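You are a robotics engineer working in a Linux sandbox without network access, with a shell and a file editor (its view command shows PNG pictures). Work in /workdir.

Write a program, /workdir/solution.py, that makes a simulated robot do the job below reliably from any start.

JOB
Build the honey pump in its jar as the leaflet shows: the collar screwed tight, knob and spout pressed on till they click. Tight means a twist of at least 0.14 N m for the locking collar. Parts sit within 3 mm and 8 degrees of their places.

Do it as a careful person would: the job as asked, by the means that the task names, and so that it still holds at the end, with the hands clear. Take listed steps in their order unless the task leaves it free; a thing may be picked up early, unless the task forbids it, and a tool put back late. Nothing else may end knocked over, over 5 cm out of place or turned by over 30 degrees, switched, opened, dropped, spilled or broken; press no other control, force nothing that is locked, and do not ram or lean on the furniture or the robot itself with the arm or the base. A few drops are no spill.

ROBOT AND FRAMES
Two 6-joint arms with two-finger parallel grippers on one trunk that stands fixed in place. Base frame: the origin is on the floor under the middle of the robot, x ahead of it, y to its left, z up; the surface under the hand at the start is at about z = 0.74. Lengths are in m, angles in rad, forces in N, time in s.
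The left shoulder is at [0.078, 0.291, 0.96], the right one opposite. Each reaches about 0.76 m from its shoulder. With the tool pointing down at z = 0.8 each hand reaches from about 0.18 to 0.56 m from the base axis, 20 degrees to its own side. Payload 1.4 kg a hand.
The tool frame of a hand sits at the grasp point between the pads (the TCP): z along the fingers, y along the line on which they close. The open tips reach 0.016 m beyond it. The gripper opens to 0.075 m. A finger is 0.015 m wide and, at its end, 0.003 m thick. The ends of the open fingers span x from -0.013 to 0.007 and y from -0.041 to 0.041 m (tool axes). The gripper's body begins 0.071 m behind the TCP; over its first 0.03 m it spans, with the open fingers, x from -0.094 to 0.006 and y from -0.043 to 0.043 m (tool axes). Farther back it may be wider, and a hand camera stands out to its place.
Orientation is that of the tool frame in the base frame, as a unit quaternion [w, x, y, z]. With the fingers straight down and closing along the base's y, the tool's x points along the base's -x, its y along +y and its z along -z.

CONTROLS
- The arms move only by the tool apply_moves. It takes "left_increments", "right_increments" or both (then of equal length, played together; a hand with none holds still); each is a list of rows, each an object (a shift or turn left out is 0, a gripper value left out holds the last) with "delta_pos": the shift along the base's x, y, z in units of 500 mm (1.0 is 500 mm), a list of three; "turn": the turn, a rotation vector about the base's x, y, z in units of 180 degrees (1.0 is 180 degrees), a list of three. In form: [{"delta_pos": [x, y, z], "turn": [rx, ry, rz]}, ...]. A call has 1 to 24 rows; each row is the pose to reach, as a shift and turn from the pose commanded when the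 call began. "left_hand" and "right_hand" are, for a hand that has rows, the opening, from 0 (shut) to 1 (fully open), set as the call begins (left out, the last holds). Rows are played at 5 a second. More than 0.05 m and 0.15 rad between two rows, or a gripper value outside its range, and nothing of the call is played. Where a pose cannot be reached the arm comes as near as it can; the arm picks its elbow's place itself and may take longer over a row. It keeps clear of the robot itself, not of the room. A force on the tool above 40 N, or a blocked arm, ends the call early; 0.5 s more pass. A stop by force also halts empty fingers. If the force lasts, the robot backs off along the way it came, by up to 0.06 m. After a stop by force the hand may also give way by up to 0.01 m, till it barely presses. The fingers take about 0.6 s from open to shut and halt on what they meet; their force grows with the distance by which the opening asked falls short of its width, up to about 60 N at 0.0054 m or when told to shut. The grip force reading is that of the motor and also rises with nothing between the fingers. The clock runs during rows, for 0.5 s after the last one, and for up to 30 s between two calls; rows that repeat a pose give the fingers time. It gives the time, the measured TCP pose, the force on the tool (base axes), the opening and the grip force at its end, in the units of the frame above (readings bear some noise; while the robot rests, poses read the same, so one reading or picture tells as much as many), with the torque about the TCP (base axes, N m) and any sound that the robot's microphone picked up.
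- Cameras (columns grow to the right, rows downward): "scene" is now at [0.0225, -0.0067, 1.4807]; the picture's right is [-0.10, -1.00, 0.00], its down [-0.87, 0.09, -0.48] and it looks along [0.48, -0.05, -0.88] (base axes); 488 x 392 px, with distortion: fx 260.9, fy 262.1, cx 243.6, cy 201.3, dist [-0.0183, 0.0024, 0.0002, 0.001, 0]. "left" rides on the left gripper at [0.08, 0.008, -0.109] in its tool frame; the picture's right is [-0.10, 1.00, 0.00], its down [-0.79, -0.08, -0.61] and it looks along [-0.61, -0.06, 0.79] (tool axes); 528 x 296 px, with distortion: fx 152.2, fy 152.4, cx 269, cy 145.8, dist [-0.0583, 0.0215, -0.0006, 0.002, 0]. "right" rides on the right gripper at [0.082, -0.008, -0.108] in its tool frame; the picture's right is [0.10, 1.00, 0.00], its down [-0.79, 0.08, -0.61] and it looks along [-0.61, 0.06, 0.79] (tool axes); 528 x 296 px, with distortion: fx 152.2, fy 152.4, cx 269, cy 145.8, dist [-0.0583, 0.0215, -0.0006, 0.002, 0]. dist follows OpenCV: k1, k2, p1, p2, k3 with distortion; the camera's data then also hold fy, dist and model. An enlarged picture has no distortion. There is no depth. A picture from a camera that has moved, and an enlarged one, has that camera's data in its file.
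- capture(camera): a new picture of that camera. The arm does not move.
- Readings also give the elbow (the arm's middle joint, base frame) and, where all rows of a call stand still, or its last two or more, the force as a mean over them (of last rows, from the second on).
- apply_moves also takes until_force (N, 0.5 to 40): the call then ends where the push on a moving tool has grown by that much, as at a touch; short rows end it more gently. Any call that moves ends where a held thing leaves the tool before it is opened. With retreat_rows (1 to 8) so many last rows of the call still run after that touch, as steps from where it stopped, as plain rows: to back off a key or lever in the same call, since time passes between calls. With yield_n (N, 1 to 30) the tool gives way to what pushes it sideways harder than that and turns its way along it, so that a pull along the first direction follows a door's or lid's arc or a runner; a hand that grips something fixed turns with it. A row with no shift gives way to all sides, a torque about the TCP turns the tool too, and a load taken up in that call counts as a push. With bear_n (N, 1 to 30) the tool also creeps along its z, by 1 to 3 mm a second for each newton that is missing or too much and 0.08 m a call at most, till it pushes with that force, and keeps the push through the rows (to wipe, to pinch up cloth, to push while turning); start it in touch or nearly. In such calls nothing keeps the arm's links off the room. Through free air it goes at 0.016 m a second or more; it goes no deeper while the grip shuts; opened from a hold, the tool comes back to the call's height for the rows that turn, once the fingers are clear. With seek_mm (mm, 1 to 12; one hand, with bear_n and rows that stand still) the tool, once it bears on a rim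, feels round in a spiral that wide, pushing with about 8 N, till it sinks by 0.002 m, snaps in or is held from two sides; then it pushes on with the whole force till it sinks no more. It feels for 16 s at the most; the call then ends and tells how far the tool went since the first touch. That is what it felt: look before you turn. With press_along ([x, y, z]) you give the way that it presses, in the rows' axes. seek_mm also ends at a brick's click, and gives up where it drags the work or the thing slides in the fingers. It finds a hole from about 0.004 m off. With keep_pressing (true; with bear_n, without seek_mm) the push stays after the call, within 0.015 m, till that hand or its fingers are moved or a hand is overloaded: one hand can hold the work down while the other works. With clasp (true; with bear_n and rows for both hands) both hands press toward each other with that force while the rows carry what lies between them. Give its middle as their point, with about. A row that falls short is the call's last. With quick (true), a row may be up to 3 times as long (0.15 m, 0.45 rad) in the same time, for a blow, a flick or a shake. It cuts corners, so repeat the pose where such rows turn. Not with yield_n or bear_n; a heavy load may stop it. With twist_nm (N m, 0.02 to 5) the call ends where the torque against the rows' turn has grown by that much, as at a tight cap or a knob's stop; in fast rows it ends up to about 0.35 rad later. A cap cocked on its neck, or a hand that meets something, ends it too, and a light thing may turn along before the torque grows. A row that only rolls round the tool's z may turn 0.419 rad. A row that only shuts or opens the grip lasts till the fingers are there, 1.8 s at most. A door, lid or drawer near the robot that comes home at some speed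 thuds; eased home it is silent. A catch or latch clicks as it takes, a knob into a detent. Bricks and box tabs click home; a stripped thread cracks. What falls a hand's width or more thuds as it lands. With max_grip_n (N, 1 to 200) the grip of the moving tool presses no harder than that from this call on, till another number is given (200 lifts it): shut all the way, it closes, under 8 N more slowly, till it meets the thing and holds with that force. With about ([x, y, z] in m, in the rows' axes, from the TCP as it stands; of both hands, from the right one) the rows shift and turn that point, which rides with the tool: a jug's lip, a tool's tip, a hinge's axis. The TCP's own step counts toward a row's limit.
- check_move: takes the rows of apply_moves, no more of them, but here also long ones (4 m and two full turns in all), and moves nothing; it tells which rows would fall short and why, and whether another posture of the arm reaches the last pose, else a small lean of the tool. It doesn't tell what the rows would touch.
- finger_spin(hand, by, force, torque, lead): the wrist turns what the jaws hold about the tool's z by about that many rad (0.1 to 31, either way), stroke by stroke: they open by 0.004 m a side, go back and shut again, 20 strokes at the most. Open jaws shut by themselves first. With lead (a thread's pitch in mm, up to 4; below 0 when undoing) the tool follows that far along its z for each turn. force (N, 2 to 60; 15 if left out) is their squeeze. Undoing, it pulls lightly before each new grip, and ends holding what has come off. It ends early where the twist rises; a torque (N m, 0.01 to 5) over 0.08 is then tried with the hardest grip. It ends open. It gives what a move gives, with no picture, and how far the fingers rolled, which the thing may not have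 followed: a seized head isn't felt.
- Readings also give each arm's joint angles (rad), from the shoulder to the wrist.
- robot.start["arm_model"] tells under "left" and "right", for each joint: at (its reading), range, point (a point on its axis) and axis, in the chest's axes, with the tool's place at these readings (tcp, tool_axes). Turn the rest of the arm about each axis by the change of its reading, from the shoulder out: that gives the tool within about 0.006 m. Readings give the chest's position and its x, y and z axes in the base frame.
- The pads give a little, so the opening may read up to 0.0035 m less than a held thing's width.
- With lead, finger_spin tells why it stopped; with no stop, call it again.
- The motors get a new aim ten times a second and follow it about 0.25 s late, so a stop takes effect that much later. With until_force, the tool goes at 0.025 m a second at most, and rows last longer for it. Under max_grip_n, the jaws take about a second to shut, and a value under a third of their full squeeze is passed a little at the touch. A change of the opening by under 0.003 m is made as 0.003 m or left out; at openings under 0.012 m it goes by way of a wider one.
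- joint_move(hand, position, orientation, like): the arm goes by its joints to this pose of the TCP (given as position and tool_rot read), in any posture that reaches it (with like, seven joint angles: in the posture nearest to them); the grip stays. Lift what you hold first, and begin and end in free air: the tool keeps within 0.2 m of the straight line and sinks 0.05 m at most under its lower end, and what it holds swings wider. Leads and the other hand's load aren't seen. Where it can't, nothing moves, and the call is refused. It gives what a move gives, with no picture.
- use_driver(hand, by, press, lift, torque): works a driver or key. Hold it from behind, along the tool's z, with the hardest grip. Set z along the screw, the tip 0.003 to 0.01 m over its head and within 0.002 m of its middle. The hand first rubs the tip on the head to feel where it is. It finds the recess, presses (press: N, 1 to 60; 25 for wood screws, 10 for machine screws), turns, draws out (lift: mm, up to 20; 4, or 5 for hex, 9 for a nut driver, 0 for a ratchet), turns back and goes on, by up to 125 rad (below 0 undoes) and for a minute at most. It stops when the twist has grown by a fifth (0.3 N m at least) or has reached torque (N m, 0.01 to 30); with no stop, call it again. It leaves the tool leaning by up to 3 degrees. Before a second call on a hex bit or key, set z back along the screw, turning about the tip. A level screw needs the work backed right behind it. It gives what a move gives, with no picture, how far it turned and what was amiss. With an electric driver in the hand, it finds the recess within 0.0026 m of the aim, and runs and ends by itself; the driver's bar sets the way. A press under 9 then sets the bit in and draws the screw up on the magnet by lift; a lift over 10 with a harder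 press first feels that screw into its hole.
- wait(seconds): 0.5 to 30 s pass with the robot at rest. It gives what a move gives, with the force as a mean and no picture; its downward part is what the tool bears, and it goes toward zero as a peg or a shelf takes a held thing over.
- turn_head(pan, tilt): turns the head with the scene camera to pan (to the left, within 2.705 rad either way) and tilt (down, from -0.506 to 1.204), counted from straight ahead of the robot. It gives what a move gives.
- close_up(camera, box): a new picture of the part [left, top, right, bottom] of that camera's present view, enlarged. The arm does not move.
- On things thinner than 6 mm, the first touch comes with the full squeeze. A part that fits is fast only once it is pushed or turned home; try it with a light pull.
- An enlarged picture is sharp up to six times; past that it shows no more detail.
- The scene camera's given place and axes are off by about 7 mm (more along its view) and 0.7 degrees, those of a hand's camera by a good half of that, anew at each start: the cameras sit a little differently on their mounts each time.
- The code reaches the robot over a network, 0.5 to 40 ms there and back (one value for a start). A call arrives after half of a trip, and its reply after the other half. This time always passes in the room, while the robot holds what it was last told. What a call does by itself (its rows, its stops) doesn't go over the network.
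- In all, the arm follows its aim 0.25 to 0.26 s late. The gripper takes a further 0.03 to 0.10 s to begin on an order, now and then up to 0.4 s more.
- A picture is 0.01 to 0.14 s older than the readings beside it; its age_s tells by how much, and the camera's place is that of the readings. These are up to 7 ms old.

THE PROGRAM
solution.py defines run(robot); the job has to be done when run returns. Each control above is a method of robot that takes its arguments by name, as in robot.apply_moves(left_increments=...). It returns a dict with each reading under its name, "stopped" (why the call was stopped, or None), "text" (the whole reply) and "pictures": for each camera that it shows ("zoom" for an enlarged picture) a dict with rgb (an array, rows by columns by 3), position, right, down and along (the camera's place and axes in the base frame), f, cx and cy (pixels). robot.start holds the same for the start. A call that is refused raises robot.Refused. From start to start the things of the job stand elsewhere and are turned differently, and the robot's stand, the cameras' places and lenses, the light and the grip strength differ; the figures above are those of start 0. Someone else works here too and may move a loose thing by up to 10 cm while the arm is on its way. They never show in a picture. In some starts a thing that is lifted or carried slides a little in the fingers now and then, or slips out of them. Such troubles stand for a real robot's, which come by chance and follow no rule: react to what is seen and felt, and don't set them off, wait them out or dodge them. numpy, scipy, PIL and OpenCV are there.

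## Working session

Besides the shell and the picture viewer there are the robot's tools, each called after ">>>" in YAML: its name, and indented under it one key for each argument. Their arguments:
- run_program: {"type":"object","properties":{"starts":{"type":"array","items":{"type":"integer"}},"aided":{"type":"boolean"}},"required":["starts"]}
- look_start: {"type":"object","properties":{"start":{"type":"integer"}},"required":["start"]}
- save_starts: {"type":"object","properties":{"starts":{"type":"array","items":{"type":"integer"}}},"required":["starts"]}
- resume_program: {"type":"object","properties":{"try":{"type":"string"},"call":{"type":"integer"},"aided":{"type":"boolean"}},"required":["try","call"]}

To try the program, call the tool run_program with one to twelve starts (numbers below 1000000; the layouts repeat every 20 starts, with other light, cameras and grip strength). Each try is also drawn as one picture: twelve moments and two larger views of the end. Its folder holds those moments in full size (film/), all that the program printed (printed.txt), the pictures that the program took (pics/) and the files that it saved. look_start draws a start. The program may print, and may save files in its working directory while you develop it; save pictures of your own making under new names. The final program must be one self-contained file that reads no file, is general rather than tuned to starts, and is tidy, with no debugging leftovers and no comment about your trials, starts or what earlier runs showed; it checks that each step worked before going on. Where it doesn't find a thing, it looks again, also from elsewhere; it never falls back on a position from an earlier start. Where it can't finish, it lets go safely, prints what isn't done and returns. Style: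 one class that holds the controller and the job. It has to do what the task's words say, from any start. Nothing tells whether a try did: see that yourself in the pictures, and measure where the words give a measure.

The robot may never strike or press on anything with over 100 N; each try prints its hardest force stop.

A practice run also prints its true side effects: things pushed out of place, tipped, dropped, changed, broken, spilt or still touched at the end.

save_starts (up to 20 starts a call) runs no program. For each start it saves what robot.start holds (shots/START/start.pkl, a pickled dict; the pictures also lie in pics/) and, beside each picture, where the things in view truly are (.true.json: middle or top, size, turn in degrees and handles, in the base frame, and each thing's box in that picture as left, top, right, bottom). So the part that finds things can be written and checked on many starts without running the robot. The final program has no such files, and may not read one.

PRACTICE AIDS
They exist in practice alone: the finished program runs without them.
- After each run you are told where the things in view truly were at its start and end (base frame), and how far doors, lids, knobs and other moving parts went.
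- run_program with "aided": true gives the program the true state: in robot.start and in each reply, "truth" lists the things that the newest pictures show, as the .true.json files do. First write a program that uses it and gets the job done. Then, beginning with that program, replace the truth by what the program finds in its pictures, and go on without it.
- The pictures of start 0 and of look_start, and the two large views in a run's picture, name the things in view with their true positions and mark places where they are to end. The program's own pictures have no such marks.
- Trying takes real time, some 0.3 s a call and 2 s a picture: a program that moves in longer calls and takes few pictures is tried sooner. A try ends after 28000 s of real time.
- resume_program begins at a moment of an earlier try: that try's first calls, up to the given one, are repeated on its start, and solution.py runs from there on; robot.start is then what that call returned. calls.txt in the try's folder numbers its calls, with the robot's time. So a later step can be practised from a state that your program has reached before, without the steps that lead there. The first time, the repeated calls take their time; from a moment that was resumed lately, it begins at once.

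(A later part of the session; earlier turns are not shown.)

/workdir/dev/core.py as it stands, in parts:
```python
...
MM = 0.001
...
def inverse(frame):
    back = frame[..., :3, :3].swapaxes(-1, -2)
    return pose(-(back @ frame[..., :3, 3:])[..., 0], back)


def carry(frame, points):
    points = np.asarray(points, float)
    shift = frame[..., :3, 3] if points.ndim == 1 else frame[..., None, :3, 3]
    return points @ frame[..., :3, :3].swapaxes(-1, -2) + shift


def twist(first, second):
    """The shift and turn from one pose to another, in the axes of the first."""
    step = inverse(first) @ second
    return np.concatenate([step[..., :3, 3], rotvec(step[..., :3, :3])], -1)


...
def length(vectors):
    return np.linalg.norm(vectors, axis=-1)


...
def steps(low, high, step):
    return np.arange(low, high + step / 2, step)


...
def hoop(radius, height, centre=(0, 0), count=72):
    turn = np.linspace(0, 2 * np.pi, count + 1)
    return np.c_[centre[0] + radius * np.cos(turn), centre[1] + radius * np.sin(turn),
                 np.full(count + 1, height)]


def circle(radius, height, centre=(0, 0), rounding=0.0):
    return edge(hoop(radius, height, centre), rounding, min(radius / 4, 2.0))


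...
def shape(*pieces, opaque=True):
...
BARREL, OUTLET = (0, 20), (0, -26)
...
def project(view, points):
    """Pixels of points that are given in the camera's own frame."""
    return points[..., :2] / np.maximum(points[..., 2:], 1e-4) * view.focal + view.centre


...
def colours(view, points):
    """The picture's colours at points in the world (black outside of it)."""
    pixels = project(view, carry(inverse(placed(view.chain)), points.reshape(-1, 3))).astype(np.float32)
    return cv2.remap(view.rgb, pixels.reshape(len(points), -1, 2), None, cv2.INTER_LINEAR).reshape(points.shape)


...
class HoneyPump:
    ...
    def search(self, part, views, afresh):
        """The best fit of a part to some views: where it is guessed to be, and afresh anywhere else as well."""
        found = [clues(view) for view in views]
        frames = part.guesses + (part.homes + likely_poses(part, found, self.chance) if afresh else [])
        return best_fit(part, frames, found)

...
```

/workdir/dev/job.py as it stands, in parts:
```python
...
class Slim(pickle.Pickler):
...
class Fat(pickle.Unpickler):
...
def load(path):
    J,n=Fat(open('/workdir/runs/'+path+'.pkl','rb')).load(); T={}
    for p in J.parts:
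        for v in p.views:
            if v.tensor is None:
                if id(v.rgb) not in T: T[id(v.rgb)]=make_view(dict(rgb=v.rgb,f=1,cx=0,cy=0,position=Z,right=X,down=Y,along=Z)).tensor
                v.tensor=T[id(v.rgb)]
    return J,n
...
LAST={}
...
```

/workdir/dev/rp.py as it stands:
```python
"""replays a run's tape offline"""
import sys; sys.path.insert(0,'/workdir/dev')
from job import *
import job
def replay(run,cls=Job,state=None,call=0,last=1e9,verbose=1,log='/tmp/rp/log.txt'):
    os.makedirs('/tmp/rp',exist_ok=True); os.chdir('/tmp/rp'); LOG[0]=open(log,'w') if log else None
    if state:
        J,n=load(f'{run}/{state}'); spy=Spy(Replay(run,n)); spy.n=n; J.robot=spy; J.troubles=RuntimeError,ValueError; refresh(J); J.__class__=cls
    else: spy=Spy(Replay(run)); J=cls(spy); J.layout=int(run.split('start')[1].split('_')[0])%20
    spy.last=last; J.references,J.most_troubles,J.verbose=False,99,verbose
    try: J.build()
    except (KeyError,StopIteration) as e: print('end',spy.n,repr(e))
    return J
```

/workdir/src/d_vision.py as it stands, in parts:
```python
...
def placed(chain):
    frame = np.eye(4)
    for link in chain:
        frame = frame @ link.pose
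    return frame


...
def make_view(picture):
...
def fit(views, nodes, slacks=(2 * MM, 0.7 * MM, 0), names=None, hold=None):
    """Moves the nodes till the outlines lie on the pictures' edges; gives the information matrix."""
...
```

```bash
cd /workdir; grep -n "spring" runs/072_start402/log.txt | head -5; awk '/DONE install_second_ball/{f=1} f' runs/072_start402/log.txt | head -60 | cut -c1-220
```

```text
76:[283] confirm spring left 0.23 agree 0.42 3.1/-0 [   0.2   -0.1   -1.7    0.4   -0.3 -100.5]
77:[283] plan spring left [7.3  1.33] w 22.0 tilt 45 head 1  at [115.4 195.4  -3.1] [ 1.   -0.01 -0.  ] 21s
78:[288] confirm spring left 0.16 agree 0.57 3.3/-0 [ 0.1 -0.3  0.4  0.2  0.  -1. ]
82:[302] measure spring slip [ 0.5  0.1 -0.3  0.4 -1.8  0.5] at [111.7 194.7  34.6] [57.3 -1.7] agree [0.58 0.64]
84:[306] put spring left tilt 47 head -89 15.0 cost 5.4
[274] DONE install_second_ball t=371
== state second_ball at call 274
   scene agreement 0.84
[283] confirm spring left 0.23 agree 0.42 3.1/-0 [   0.2   -0.1   -1.7    0.4   -0.3 -100.5]
[283] plan spring left [7.3  1.33] w 22.0 tilt 45 head 1  at [115.4 195.4  -3.1] [ 1.   -0.01 -0.  ] 21s
[288] confirm spring left 0.16 agree 0.57 3.3/-0 [ 0.1 -0.3  0.4  0.2  0.  -1. ]
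[292]   line_up 3 [-2.1 -3.1 -0.4] -> [ 1.5  0.1 -0.7]
[295]   line_up 2 [-0.9 -3.   0.4] -> [ 0.5 -0.7 -0.5]
[297]   grasp 22.0 -> [21.9 21.9] 10N
[302] measure spring slip [ 0.5  0.1 -0.3  0.4 -1.8  0.5] at [111.7 194.7  34.6] [57.3 -1.7] agree [0.58 0.64]
   scene agreement 0.82
[306] put spring left tilt 47 head -89 15.0 cost 5.4
[315] measure spring slip [-0.6 -0.4  0.1 -0.3  0.1 -1.9] at [  2.8  24.3 197.6] [-0.4 -0.4] agree [0.55 0.58 0.5 ] host [-0.4 -0.4  4.3] [ 0.  -0.   1.2]
[324]   line_up 8 [-1.1  1.2 -7.1] -> [-2.2 -1.  -2.2]
[329] measure spring slip [-1.4  0.3 -1.2  1.3 -0.  -0.3] at [ -2.5  20.8 174.2] [0.6 0.2] agree [0.5  0.57 0.51] host [-0.8 -0.5  4.3] [-0.  -0.   1.4]
[335]   line_up 6 [-0.7  1.5 -2.1] -> [-0.3 -0.2  0.2]
[341] measure spring slip [ 0.9  0.3  0.7  2.1  0.2 -1.5] at [ -2.3  17.6 177.2] [ 0.3 -0. ] agree [0.53 0.5  0.52] host [-0.5 -0.5  4.3] [0.  0.  1.1]
[349]   line_up 8 [-1.1 -1.9  0.9] -> [-0.7  0.2 -2.9]
[355] measure spring slip [ 0.7  0.2  0.2  0.9 -0.8 -1.7] at [ -1.5  18.8 173.5] [-0.6  0.8] agree [0.52 0.53 0.5 ] host [-0.5 -0.5  4.3] [ 0.  -0.   1.3]
[363]   line_up 8 [-1.2  0.1 -2.8] -> [-1.3  0.6 -2.8]
[365]   in, offset [  1.    0.3 -17.4] helpers 1
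[372] peer spring False n 73 spot 72 rim 178 ratio 0.40
[372] TROUBLE install_spring RuntimeError('the spring is not home') leave < install
   scene agreement 0.84
[382] peer spring False n 73 spot 57 rim 169 ratio 0.33
[406] survey 8 spri -0.00 False | plun 0.47 1.9/0 | lid 0.76 1.0/0 | coll 0.58 1.2/0 | ring 1.43 1.2/0 | knob 1.45 0.6/-9 | spou 0.72 2.3/0
[432] survey 16 spri -0.06 False | plun 0.47 1.9/0 | lid 1.40 0.8/0 | coll 1.64 0.8/0 | ring 1.42 1.2/0 | knob 1.31 0.6/-9 | spou 0.73 2.2/0
[454] survey 24 spri -0.11 False | plun 0.62 1.9/0 | lid 2.20 0.9/0 | coll 1.62 0.8/0 | ring 2.29 1.3/0 | knob 2.58 0.9/-9 | spou 1.17 2.3/0
[476] survey 32 spri -0.17 False | plun 0.93 1.5/0 | lid 2.37 0.9/0 | coll 1.91 0.6/0 | ring 2.98 1.3/0 | knob 3.36 0.6/-9 | spou 1.82 2.2/0
[498] survey 40 spri -0.26 False | plun 1.10 1.6/0 | lid 3.01 0.9/0 | coll 2.30 0.6/0 | ring 4.95 1.1/0 | knob 4.31 0.6/-9 | spou 2.22 2.3/0
[498] TROUBLE install_spring RuntimeError('the spring was not found') locate < bring < install
   scene agreement 0.84
[507] peer spring False n 73 spot 77 rim 176 ratio 0.44
[531] survey 8 spri 0.05 False | plun 0.47 1.9/0 | lid 0.65 0.9/0 | coll 0.61 1.1/0 | ring 1.45 1.2/0 | knob 1.33 0.6/-9 | spou 0.70 2.3/0
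[557] survey 16 spri -0.08 False | plun 0.47 1.9/0 | lid 1.37 0.8/0 | coll 1.75 0.7/0 | ring 1.45 1.2/0 | knob 1.28 0.7/-9 | spou 0.77 2.2/0
[579] survey 24 spri -0.15 False | plun 0.60 1.9/0 | lid 2.10 0.9/0 | coll 1.72 0.7/0 | ring 2.31 1.2/0 | knob 2.43 1.0/-9 | spou 1.17 2.2/0
[601] survey 32 spri 0.24 176.5/-57 | plun 0.87 1.5/0 | lid 2.33 0.8/0 | coll 1.96 0.5/0 | ring 2.94 1.2/0 | knob 3.51 0.8/-9 | spou 1.76 2.2/0
[605] confirm spring left -0.20 agree 0.01  GONE
[628] survey 41 spri -0.30 False | plun 0.98 1.6/0 | lid 2.95 0.9/0 | coll 2.35 0.6/0 | ring 4.78 1.1/0 | knob 4.38 0.6/-9 | spou 2.17 2.3/0
[628] TROUBLE install_spring RuntimeError('the spring was not found') locate < bring < install
   scene agreement 0.84
[637] peer spring False n 73 spot 80 rim 162 ratio 0.49
[661] survey 8 spri 0.01 False | plun 0.47 1.7/0 | lid 0.76 1.0/0 | coll 0.41 0.8/0 | ring 1.34 1.2/0 | knob 1.38 0.7/-9 | spou 0.69 2.3/0
[687] survey 16 spri -0.05 False | plun 0.48 1.7/0 | lid 1.34 0.8/0 | coll 1.54 0.7/0 | ring 1.34 1.2/0 | knob 1.36 0.6/-9 | spou 0.70 2.2/0
[709] survey 24 spri -0.10 False | plun 0.64 1.8/0 | lid 2.09 0.9/0 | coll 1.53 0.7/0 | ring 2.31 1.2/0 | knob 2.57 1.2/-9 | spou 1.13 2.3/0
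[731] survey 32 spri 0.23 175.0/-55 | plun 0.87 1.5/0 | lid 2.41 0.9/0 | coll 1.79 0.5/0 | ring 2.96 1.2/0 | knob 3.60 0.8/-9 | spou 1.72 2.2/0
[735] confirm spring left -0.18 agree 0.02  GONE
[758] survey 41 spri -0.37 False | plun 1.05 1.5/0 | lid 3.01 0.9/0 | coll 2.27 0.7/0 | ring 5.03 1.1/0 | knob 4.62 0.6/-9 | spou 2.23 2.3/0
[758] TROUBLE install_spring RuntimeError('the spring was not found') locate < bring < install
   scene agreement 0.84
[767] peer spring False n 73 spot 60 rim 155 ratio 0.39
[791] survey 8 spri 0.01 False | plun 0.42 1.8/0 | lid 0.75 0.9/0 | coll 0.47 0.9/0 | ring 1.39 1.2/0 | knob 1.40 0.6/-9 | spou 0.65 2.3/0
[817] survey 16 spri -0.04 False | plun 0.39 1.9/0 | lid 1.53 0.8/0 | coll 1.60 0.8/0 | ring 1.38 1.2/0 | knob 1.36 0.6/-9 | spou 0.70 2.2/0
[839] survey 24 spri -0.13 False | plun 0.53 1.9/0 | lid 2.21 0.9/0 | coll 1.60 0.8/0 | ring 2.35 1.2/0 | knob 2.62 1.1/-9 | spou 1.19 2.2/0
[861] survey 32 spri 0.28 184.8/-54 | plun 0.88 1.5/0 | lid 2.45 0.9/0 | coll 1.84 0.6/0 | ring 3.06 1.2/0 | knob 3.42 0.7/-9 | spou 1.80 2.2/0
[865] confirm spring left -0.18 agree 0.01  GONE
[888] survey 41 spri -0.19 False | plun 1.05 1.6/0 | lid 3.11 0.9/0 | coll 2.18 0.6/0 | ring 5.22 1.1/0 | knob 4.29 0.6/-9 | spou 2.32 2.2/0
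[888] TROUBLE install_spring RuntimeError('the spring was not found') locate < bring < install
   scene agreement 0.84
[897] peer spring False n 73 spot 94 rim 174 ratio 0.54
```

```bash
cd /workdir; python3 - <<'E'
import cv2,numpy as np,glob
ims=[]
for f in ['072_start402/s/0372.jpg','072_start402/s/0382.jpg','072_start402/s/0897.jpg']:
    ims.append(cv2.imread('runs/'+f))
import re
for run in ['072_start400','072_start401','072_start416']:
    L=open(f'runs/{run}/log.txt').read()
    for name in ('spring','first ball'):
        m=re.search(r'\[(\d+)\] peer '+name+r'.*',L); print(run,m.group(0))
        ims.append(cv2.imread(f'runs/{run}/s/{int(m.group(1)):04d}.jpg'))
ims=[cv2.resize(i[:, i.shape[1]//2-148:i.shape[1]//2+148],(444,444)) for i in ims]
cv2.imwrite('/tmp/a.png',np.vstack([np.hstack(ims[:3]),np.hstack(ims[3::2]),np.hstack(ims[4::2])]))
E
grep -h "peer" runs/06[3-9]_*/log.txt runs/07*/log.txt | awk '{print $3,$4,$NF}' | sed 's/ball//' | grep -v "^first\|^second" | awk '{print $3}' | sort -n | uniq -c | tr '\n' ';'; echo; grep -h "peer" runs/06[3-9]_*/log.txt runs/07*/log.txt | grep ball| awk '{print $NF}' | sort -n | uniq -c | tr '\n' ';'
```

```text
072_start400 [278] peer spring True n 73 spot 20 rim 209 ratio 0.10
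072_start400 [164] peer first ball True n 73 spot 23 rim 171 ratio 0.13
072_start401 [291] peer spring True n 73 spot 19 rim 219 ratio 0.09
072_start401 [175] peer first ball True n 73 spot 31 rim 194 ratio 0.16
072_start416 [280] peer spring True n 73 spot 18 rim 193 ratio 0.10
072_start416 [172] peer first ball True n 73 spot 23 rim 191 ratio 0.12
      1 0.06;      6 0.07;      9 0.08;      8 0.09;      5 0.10;     10 0.11;      7 0.12;      3 0.13;      1 0.14;      1 0.15;      3 0.16;      1 0.18;      1 0.33;      1 0.37;      1 0.38;      2 0.39;      1 0.40;      1 0.44;      1 0.45;      1 0.49;      1 0.54;
      2 0.07;      5 0.08;      8 0.09;     11 0.10;     16 0.11;     13 0.12;     12 0.13;      9 0.14;     12 0.15;      9 0.16;      5 0.17;      8 0.18;      2 0.19;
```

View /tmp/a.png

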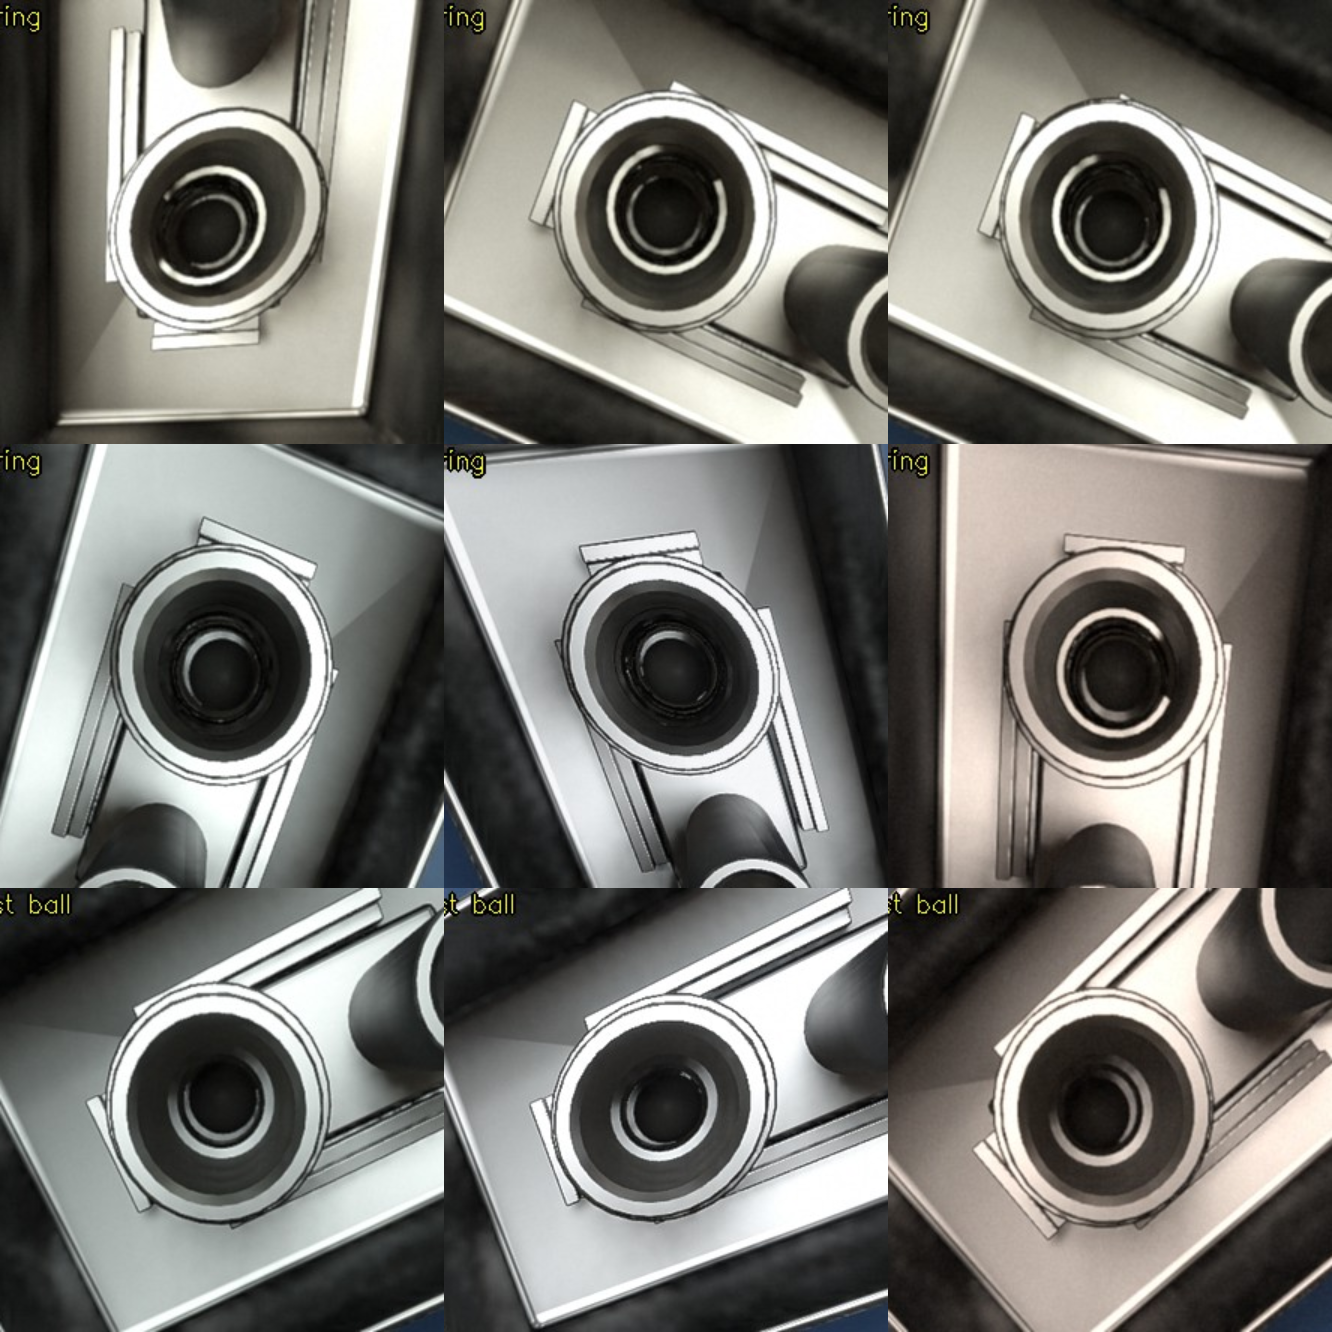

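```bash
cd /workdir; export OMP_NUM_THREADS=1 OPENBLAS_NUM_THREADS=1; mkdir -p /tmp/pv; cat > /tmp/dump2.py <<'E'
import sys; sys.path.insert(0,'/workdir/dev')
from rp import *
job.save_state=lambda *a: None
job.mont=lambda *a,**k: None
half=int(sys.argv[1]); runs=sorted(r for r in os.listdir('/workdir/runs') if r[:3] in('068','070','071','072'))[half::2]
for run in runs:
  for state,name in ('body','first ball'),('second_ball','spring'):
    class K(Job):
        def shot(s,*a,**k): pass
        def peer(s,part):
            r=super().peer(part); v=LAST['cols'][0][0][0]; v=Record(**{**vars(v),'camera':None})
            with open(f'/tmp/pv/{run}_{name[:2]}_{s.robot.n}.pkl','wb') as f: Slim(f).dump((v,placed(s.kit.body.chain),r))
            if r or s.robot.n>900: raise KeyError('stop')
            return r
    t=time.time()
    try: replay(run,K,state,log=f'/tmp/rp/log{run}.txt',last=520)
    except Exception as e: print(run,repr(e)[:100])
    print(run,name,time.time()-t,flush=True)
E
(timeout 570 python3 /tmp/dump2.py 0 > /tmp/d1.txt 2>&1 & timeout 570 python3 /tmp/dump2.py 1 > /tmp/d2.txt 2>&1 ; wait); ls /tmp/pv | wc -l; grep -v "stop')" /tmp/d1.txt /tmp/d2.txt | grep -v "first ball\|spring [0-9]" | head -20; grep -n "def colours" -A8 src/d_vision.py
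```

```text
80
/tmp/d1.txt:end 221 KeyError('tape has wait, not apply_moves')
/tmp/d1.txt:end 249 KeyError('tape has wait, not apply_moves')
/tmp/d1.txt:end 216 KeyError('tape has wait, not apply_moves')
/tmp/d1.txt:end 258 KeyError('tape has wait, not apply_moves')
/tmp/d1.txt:end 263 KeyError('tape has wait, not apply_moves')
/tmp/d1.txt:end 218 KeyError('tape has wait, not apply_moves')
/tmp/d1.txt:Trouble: the left arm can't reach that far.
/tmp/d1.txt:Trouble: the spring is not home.
/tmp/d1.txt:Trouble: the spring was not found.
/tmp/d1.txt:end 520 KeyError('last call')
/tmp/d2.txt:end 207 KeyError('tape has wait, not apply_moves')
/tmp/d2.txt:end 278 KeyError('tape has wait, not apply_moves')
/tmp/d2.txt:end 112 KeyError('tape has wait, not apply_moves')
/tmp/d2.txt:end 292 KeyError('tape has apply_moves, not capture')
/tmp/d2.txt:end 222 KeyError('tape has apply_moves, not wait')
/tmp/d2.txt:end 96 KeyError('tape has wait, not apply_moves')
/tmp/d2.txt:end 204 KeyError('tape has wait, not apply_moves')
/tmp/d2.txt:end 220 KeyError('tape has wait, not apply_moves')
273:def colours(view, points):
274-    """The picture's colours at points in the world (black outside of it)."""
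275-    pixels = project(view, carry(inverse(placed(view.chain)), points.reshape(-1, 3))).astype(np.float32)
276-    return cv2.remap(view.rgb, pixels.reshape(len(points), -1, 2), None, cv2.INTER_LINEAR).reshape(points.shape)
277-
278-
279-def board_guesses(view):
280-    """Poses of the kit, in the base frame, at which the board covers the blue and its edges meet those of the blue."""
281-    cell, height = 5 * MM, TABLE_HEIGHT + BOARD_THICK * MM
```

```bash
cd /workdir; export OMP_NUM_THREADS=1 OPENBLAS_NUM_THREADS=1; cat > /tmp/evp.py <<'E'
import sys,glob; sys.path.insert(0,'/workdir/dev')
from job import *
rows={'fi':[],'sp':[]}; ims={'fi':[],'sp':[]}
for f in sorted(glob.glob('/tmp/pv/*.pkl')):
    v,body,r=Fat(open(f,'rb')).load(); kind=f.split('_')[2]
    mouth=carry(body,np.r_[BARREL,112]*MM); eye=placed(v.chain)[:3,3]
    rim=colours(v,mouth+hoop(13.8,0)*MM).mean()
    at=lambda r,z: colours(v,np.r_[mouth[:2],z*MM]+hoop(r,0)*MM).mean(1)/rim
    a=at(10.2,28); band=np.array([at(r,28) for r in (9.2,9.7,10.2,10.7,11.2)])
    rows[kind].append([a.mean(),*np.percentile(a,(15,25,35,50)),band.min(0).mean(),band[1:4].min(0).mean(),band.mean(1).min(),length(eye-mouth),length((eye-mouth)[:2])])
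    if '402' in f or len(sys.argv)>1: print(f[8:],np.round(rows[kind][-1],2),np.round([at(r,28).mean() for r in steps(7,14,.5)],2))
    im=v.rgb[...,::-1].copy(); px=project(v,carry(inverse(placed(v.chain)),np.r_[mouth[:2],28*MM]+hoop(10.2,0)*MM))
    for p in px[::4]: cv2.circle(im,tuple(np.int32(p)),1,(0,0,255),-1)
    c=np.int32(px.mean(0)); ims[kind].append(cv2.resize(cv2.getRectSubPix(im,(130,130),tuple(map(float,c))),(150,150)))
for k,R in rows.items():
    R=np.array(R); print(k,len(R)); print(np.percentile(R,(0,10,50,90,100),axis=0).round(2))
I=ims['fi'][:40]+[np.zeros((150,150,3),np.uint8)]*(40-len(ims['fi'][:40]))+ims['sp'][-40:]; I+=[np.zeros((150,150,3),np.uint8)]*(-len(I)%10)
cv2.imwrite('/tmp/a.png',np.vstack([np.hstack(I[i:i+10]) for i in range(0,len(I),10)]))
E
python3 /tmp/evp.py
```

```text
072_start402_fi_226.pkl [0.6  0.11 0.12 0.31 0.66 0.19 0.44 0.2  0.17 0.  ] [0.33 0.38 0.33 0.19 0.14 0.34 0.56 0.63 0.63 0.56 0.35 0.22 0.2  0.2  0.2 ]
072_start402_sp_372.pkl [0.41 0.1  0.11 0.12 0.13 0.11 0.22 0.14 0.17 0.  ] [0.35 0.32 0.28 0.22 0.15 0.17 0.34 0.49 0.59 0.57 0.49 0.45 0.44 0.43 0.4 ]
072_start402_sp_382.pkl [0.34 0.08 0.09 0.1  0.11 0.08 0.15 0.12 0.17 0.  ] [0.3  0.28 0.23 0.18 0.13 0.13 0.26 0.43 0.55 0.56 0.48 0.44 0.43 0.43 0.43]
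072_start402_sp_507.pkl [0.44 0.07 0.1  0.11 0.14 0.1  0.26 0.13 0.17 0.  ] [0.32 0.29 0.25 0.18 0.12 0.2  0.38 0.5  0.56 0.49 0.43 0.41 0.4  0.4  0.4 ]
fi 43
[[0.49 0.11 0.12 0.15 0.23 0.1  0.15 0.1  0.17 0.  ]
 [0.55 0.11 0.13 0.18 0.48 0.11 0.32 0.12 0.17 0.  ]
 [0.62 0.13 0.15 0.22 0.64 0.2  0.44 0.22 0.17 0.  ]
 [0.78 0.16 0.19 0.32 0.92 0.31 0.64 0.45 0.17 0.  ]
 [0.8  0.19 0.2  0.4  1.09 0.4  0.67 0.58 0.2  0.01]]
sp 37
[[0.06 0.02 0.03 0.04 0.05 0.03 0.04 0.05 0.17 0.  ]
 [0.07 0.03 0.04 0.05 0.06 0.03 0.04 0.07 0.17 0.  ]
 [0.11 0.05 0.07 0.08 0.1  0.05 0.06 0.09 0.17 0.  ]
 [0.17 0.08 0.1  0.12 0.15 0.09 0.12 0.13 0.17 0.  ]
 [0.44 0.1  0.12 0.13 0.18 0.11 0.26 0.14 0.17 0.01]]
```

View /tmp/a.png

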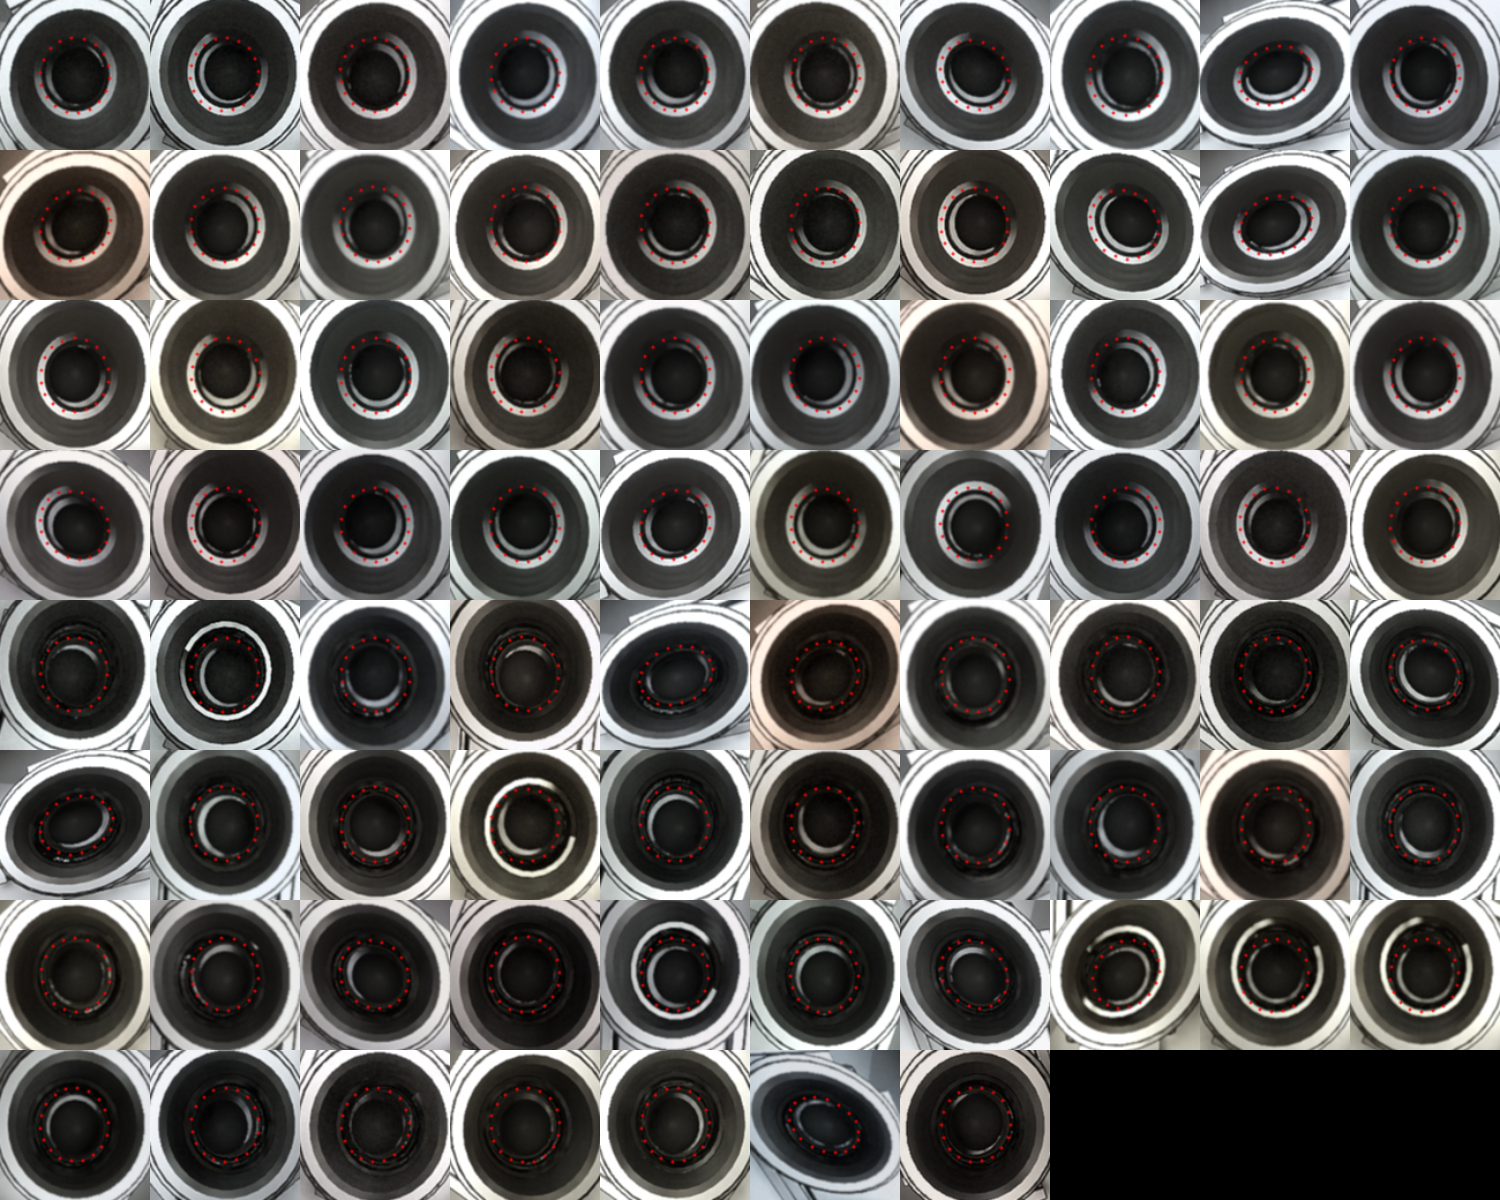

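```bash
cd /workdir; export OMP_NUM_THREADS=1 OPENBLAS_NUM_THREADS=1; grep -n "^def fit(" -A42 src/d_vision.py; cat > /tmp/evp2.py <<'E'
import sys,glob; sys.path.insert(0,'/workdir/dev')
from job import *
rows={'fi':[],'sp':[]}; ims={'fi':[],'sp':[]}
for f in sorted(glob.glob('/tmp/pv/*.pkl')):
    v,body,r=Fat(open(f,'rb')).load(); kind=f.split('_')[2]
    v.tensor=make_view(dict(rgb=v.rgb,f=1,cx=0,cy=0,position=Z,right=X,down=Y,along=Z)).tensor
    link=[t for t in v.things if t.name=='body'][0].chain[0]; was=link.pose
    fit([v],[link],np.array([1.5,1,.6,0])*MM,['body']); body=link.pose
    mouth=carry(body,np.r_[BARREL,112]*MM); eye=placed(v.chain)[:3,3]
    rim=colours(v,mouth+hoop(13.8,0)*MM).mean()
    at=lambda r,z: colours(v,np.r_[mouth[:2],z*MM]+hoop(r,0)*MM).mean(1)/rim
    a=at(10.2,28)
    rows[kind].append([a.mean(),*np.percentile(a,(35,50,60)),np.median(at(10.5,28)),np.median(at(10.8,28)),length(twist(was,body)[:3])/MM,np.median(at(3,20))])
    if '402' in f or len(sys.argv)>1: print(f[8:],np.round(rows[kind][-1],2))
for k,R in rows.items():
    R=np.array(R); print(k,len(R)); print(np.percentile(R,(0,10,50,90,100),axis=0).round(2))
E
python3 /tmp/evp2.py
```

```text
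168:def fit(views, nodes, slacks=(2 * MM, 0.7 * MM, 0), names=None, hold=None):
169-    """Moves the nodes till the outlines lie on the pictures' edges; gives the information matrix."""
170-    free = {id(link): k for k, link in enumerate(nodes)}
171-    prior = np.zeros((6 * len(nodes),) * 2)
172-    for k, link in enumerate(nodes):
173-        prior[6 * k:6 * k + 6, 6 * k:6 * k + 6] = link.weight
174-    information = prior
175-    for slack in slacks:
176-        found = gather(views, free, slack, names)
177-        if not found:
178-            break
179-        slopes, places, worths, spread, share = found
180-        home = np.concatenate([twist(link.pose, link.prior) for link in nodes])
181-        step = np.zeros(len(home))
182-        for narrowing in (1, 1, 0.8, 0.8, 0.6, 0.6, 0.5, 0.5):
183-            width = np.maximum(spread * narrowing, 0.8)
184-            belief = worths * np.exp(-0.5 * ((places - (slopes @ step)[:, None]) / width[:, None]) ** 2)
185-            total = belief.sum(1)
186-            weights = share * total / (total + 0.15) / (1.5 * width) ** 2
187-            information = prior + (slopes.T * weights) @ slopes
188-            aim = (belief * places).sum(1) / (total + 1e-9)
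189-            step = np.linalg.solve(information, prior @ home + slopes.T @ (weights * aim))
190-        for k, link in enumerate(nodes):
191-            link.pose = twisted(link.pose, step[6 * k:6 * k + 6])
192-        if hold:
193-            hold()
194-    return information - prior
195-
196-
197-def agreement(views, name, tolerance=1.2):
198-    """The part of a thing's visible outline that lies on edges, and the number of its points."""
199-    hits = []
200-    for view in views:
201-        for item in view.things:
202-            if item.name == name:
203-                _, pixels, normals = outline(view, item, view.things)
204-                if len(pixels):
205-                    places, worths = edge_marks(view, pixels, normals, 3)
206-                    hits.append((np.minimum(2 * worths, 1) * np.exp(-0.5 * (places / tolerance) ** 2)).max(1))
207-    hits = np.concatenate(hits + [[]])
208-    return (hits.mean() if len(hits) else 0.0), len(hits)
209-
210-
072_start402_fi_226.pkl [0.52 0.32 0.54 0.66 0.64 0.63 0.6  0.11]
072_start402_sp_372.pkl [0.18 0.09 0.1  0.12 0.12 0.12 0.43 0.13]
072_start402_sp_382.pkl [0.12 0.07 0.08 0.09 0.09 0.09 0.4  0.11]
072_start402_sp_507.pkl [0.21 0.08 0.1  0.12 0.1  0.12 0.45 0.12]
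fi 43
[[0.48 0.2  0.45 0.61 0.56 0.59 0.12 0.1 ]
 [0.53 0.23 0.54 0.67 0.62 0.62 0.17 0.11]
 [0.57 0.32 0.61 0.77 0.67 0.67 0.4  0.12]
 [0.61 0.39 0.69 0.84 0.78 0.76 0.93 0.14]
 [0.65 0.45 0.73 0.96 0.85 0.83 1.06 0.16]]
sp 37
[[0.05 0.03 0.04 0.05 0.04 0.04 0.07 0.1 ]
 [0.06 0.04 0.06 0.07 0.05 0.05 0.19 0.11]
 [0.09 0.06 0.08 0.09 0.08 0.07 0.43 0.13]
 [0.14 0.1  0.12 0.13 0.11 0.11 0.85 0.15]
 [0.21 0.13 0.15 0.17 0.14 0.14 0.95 0.16]]
```

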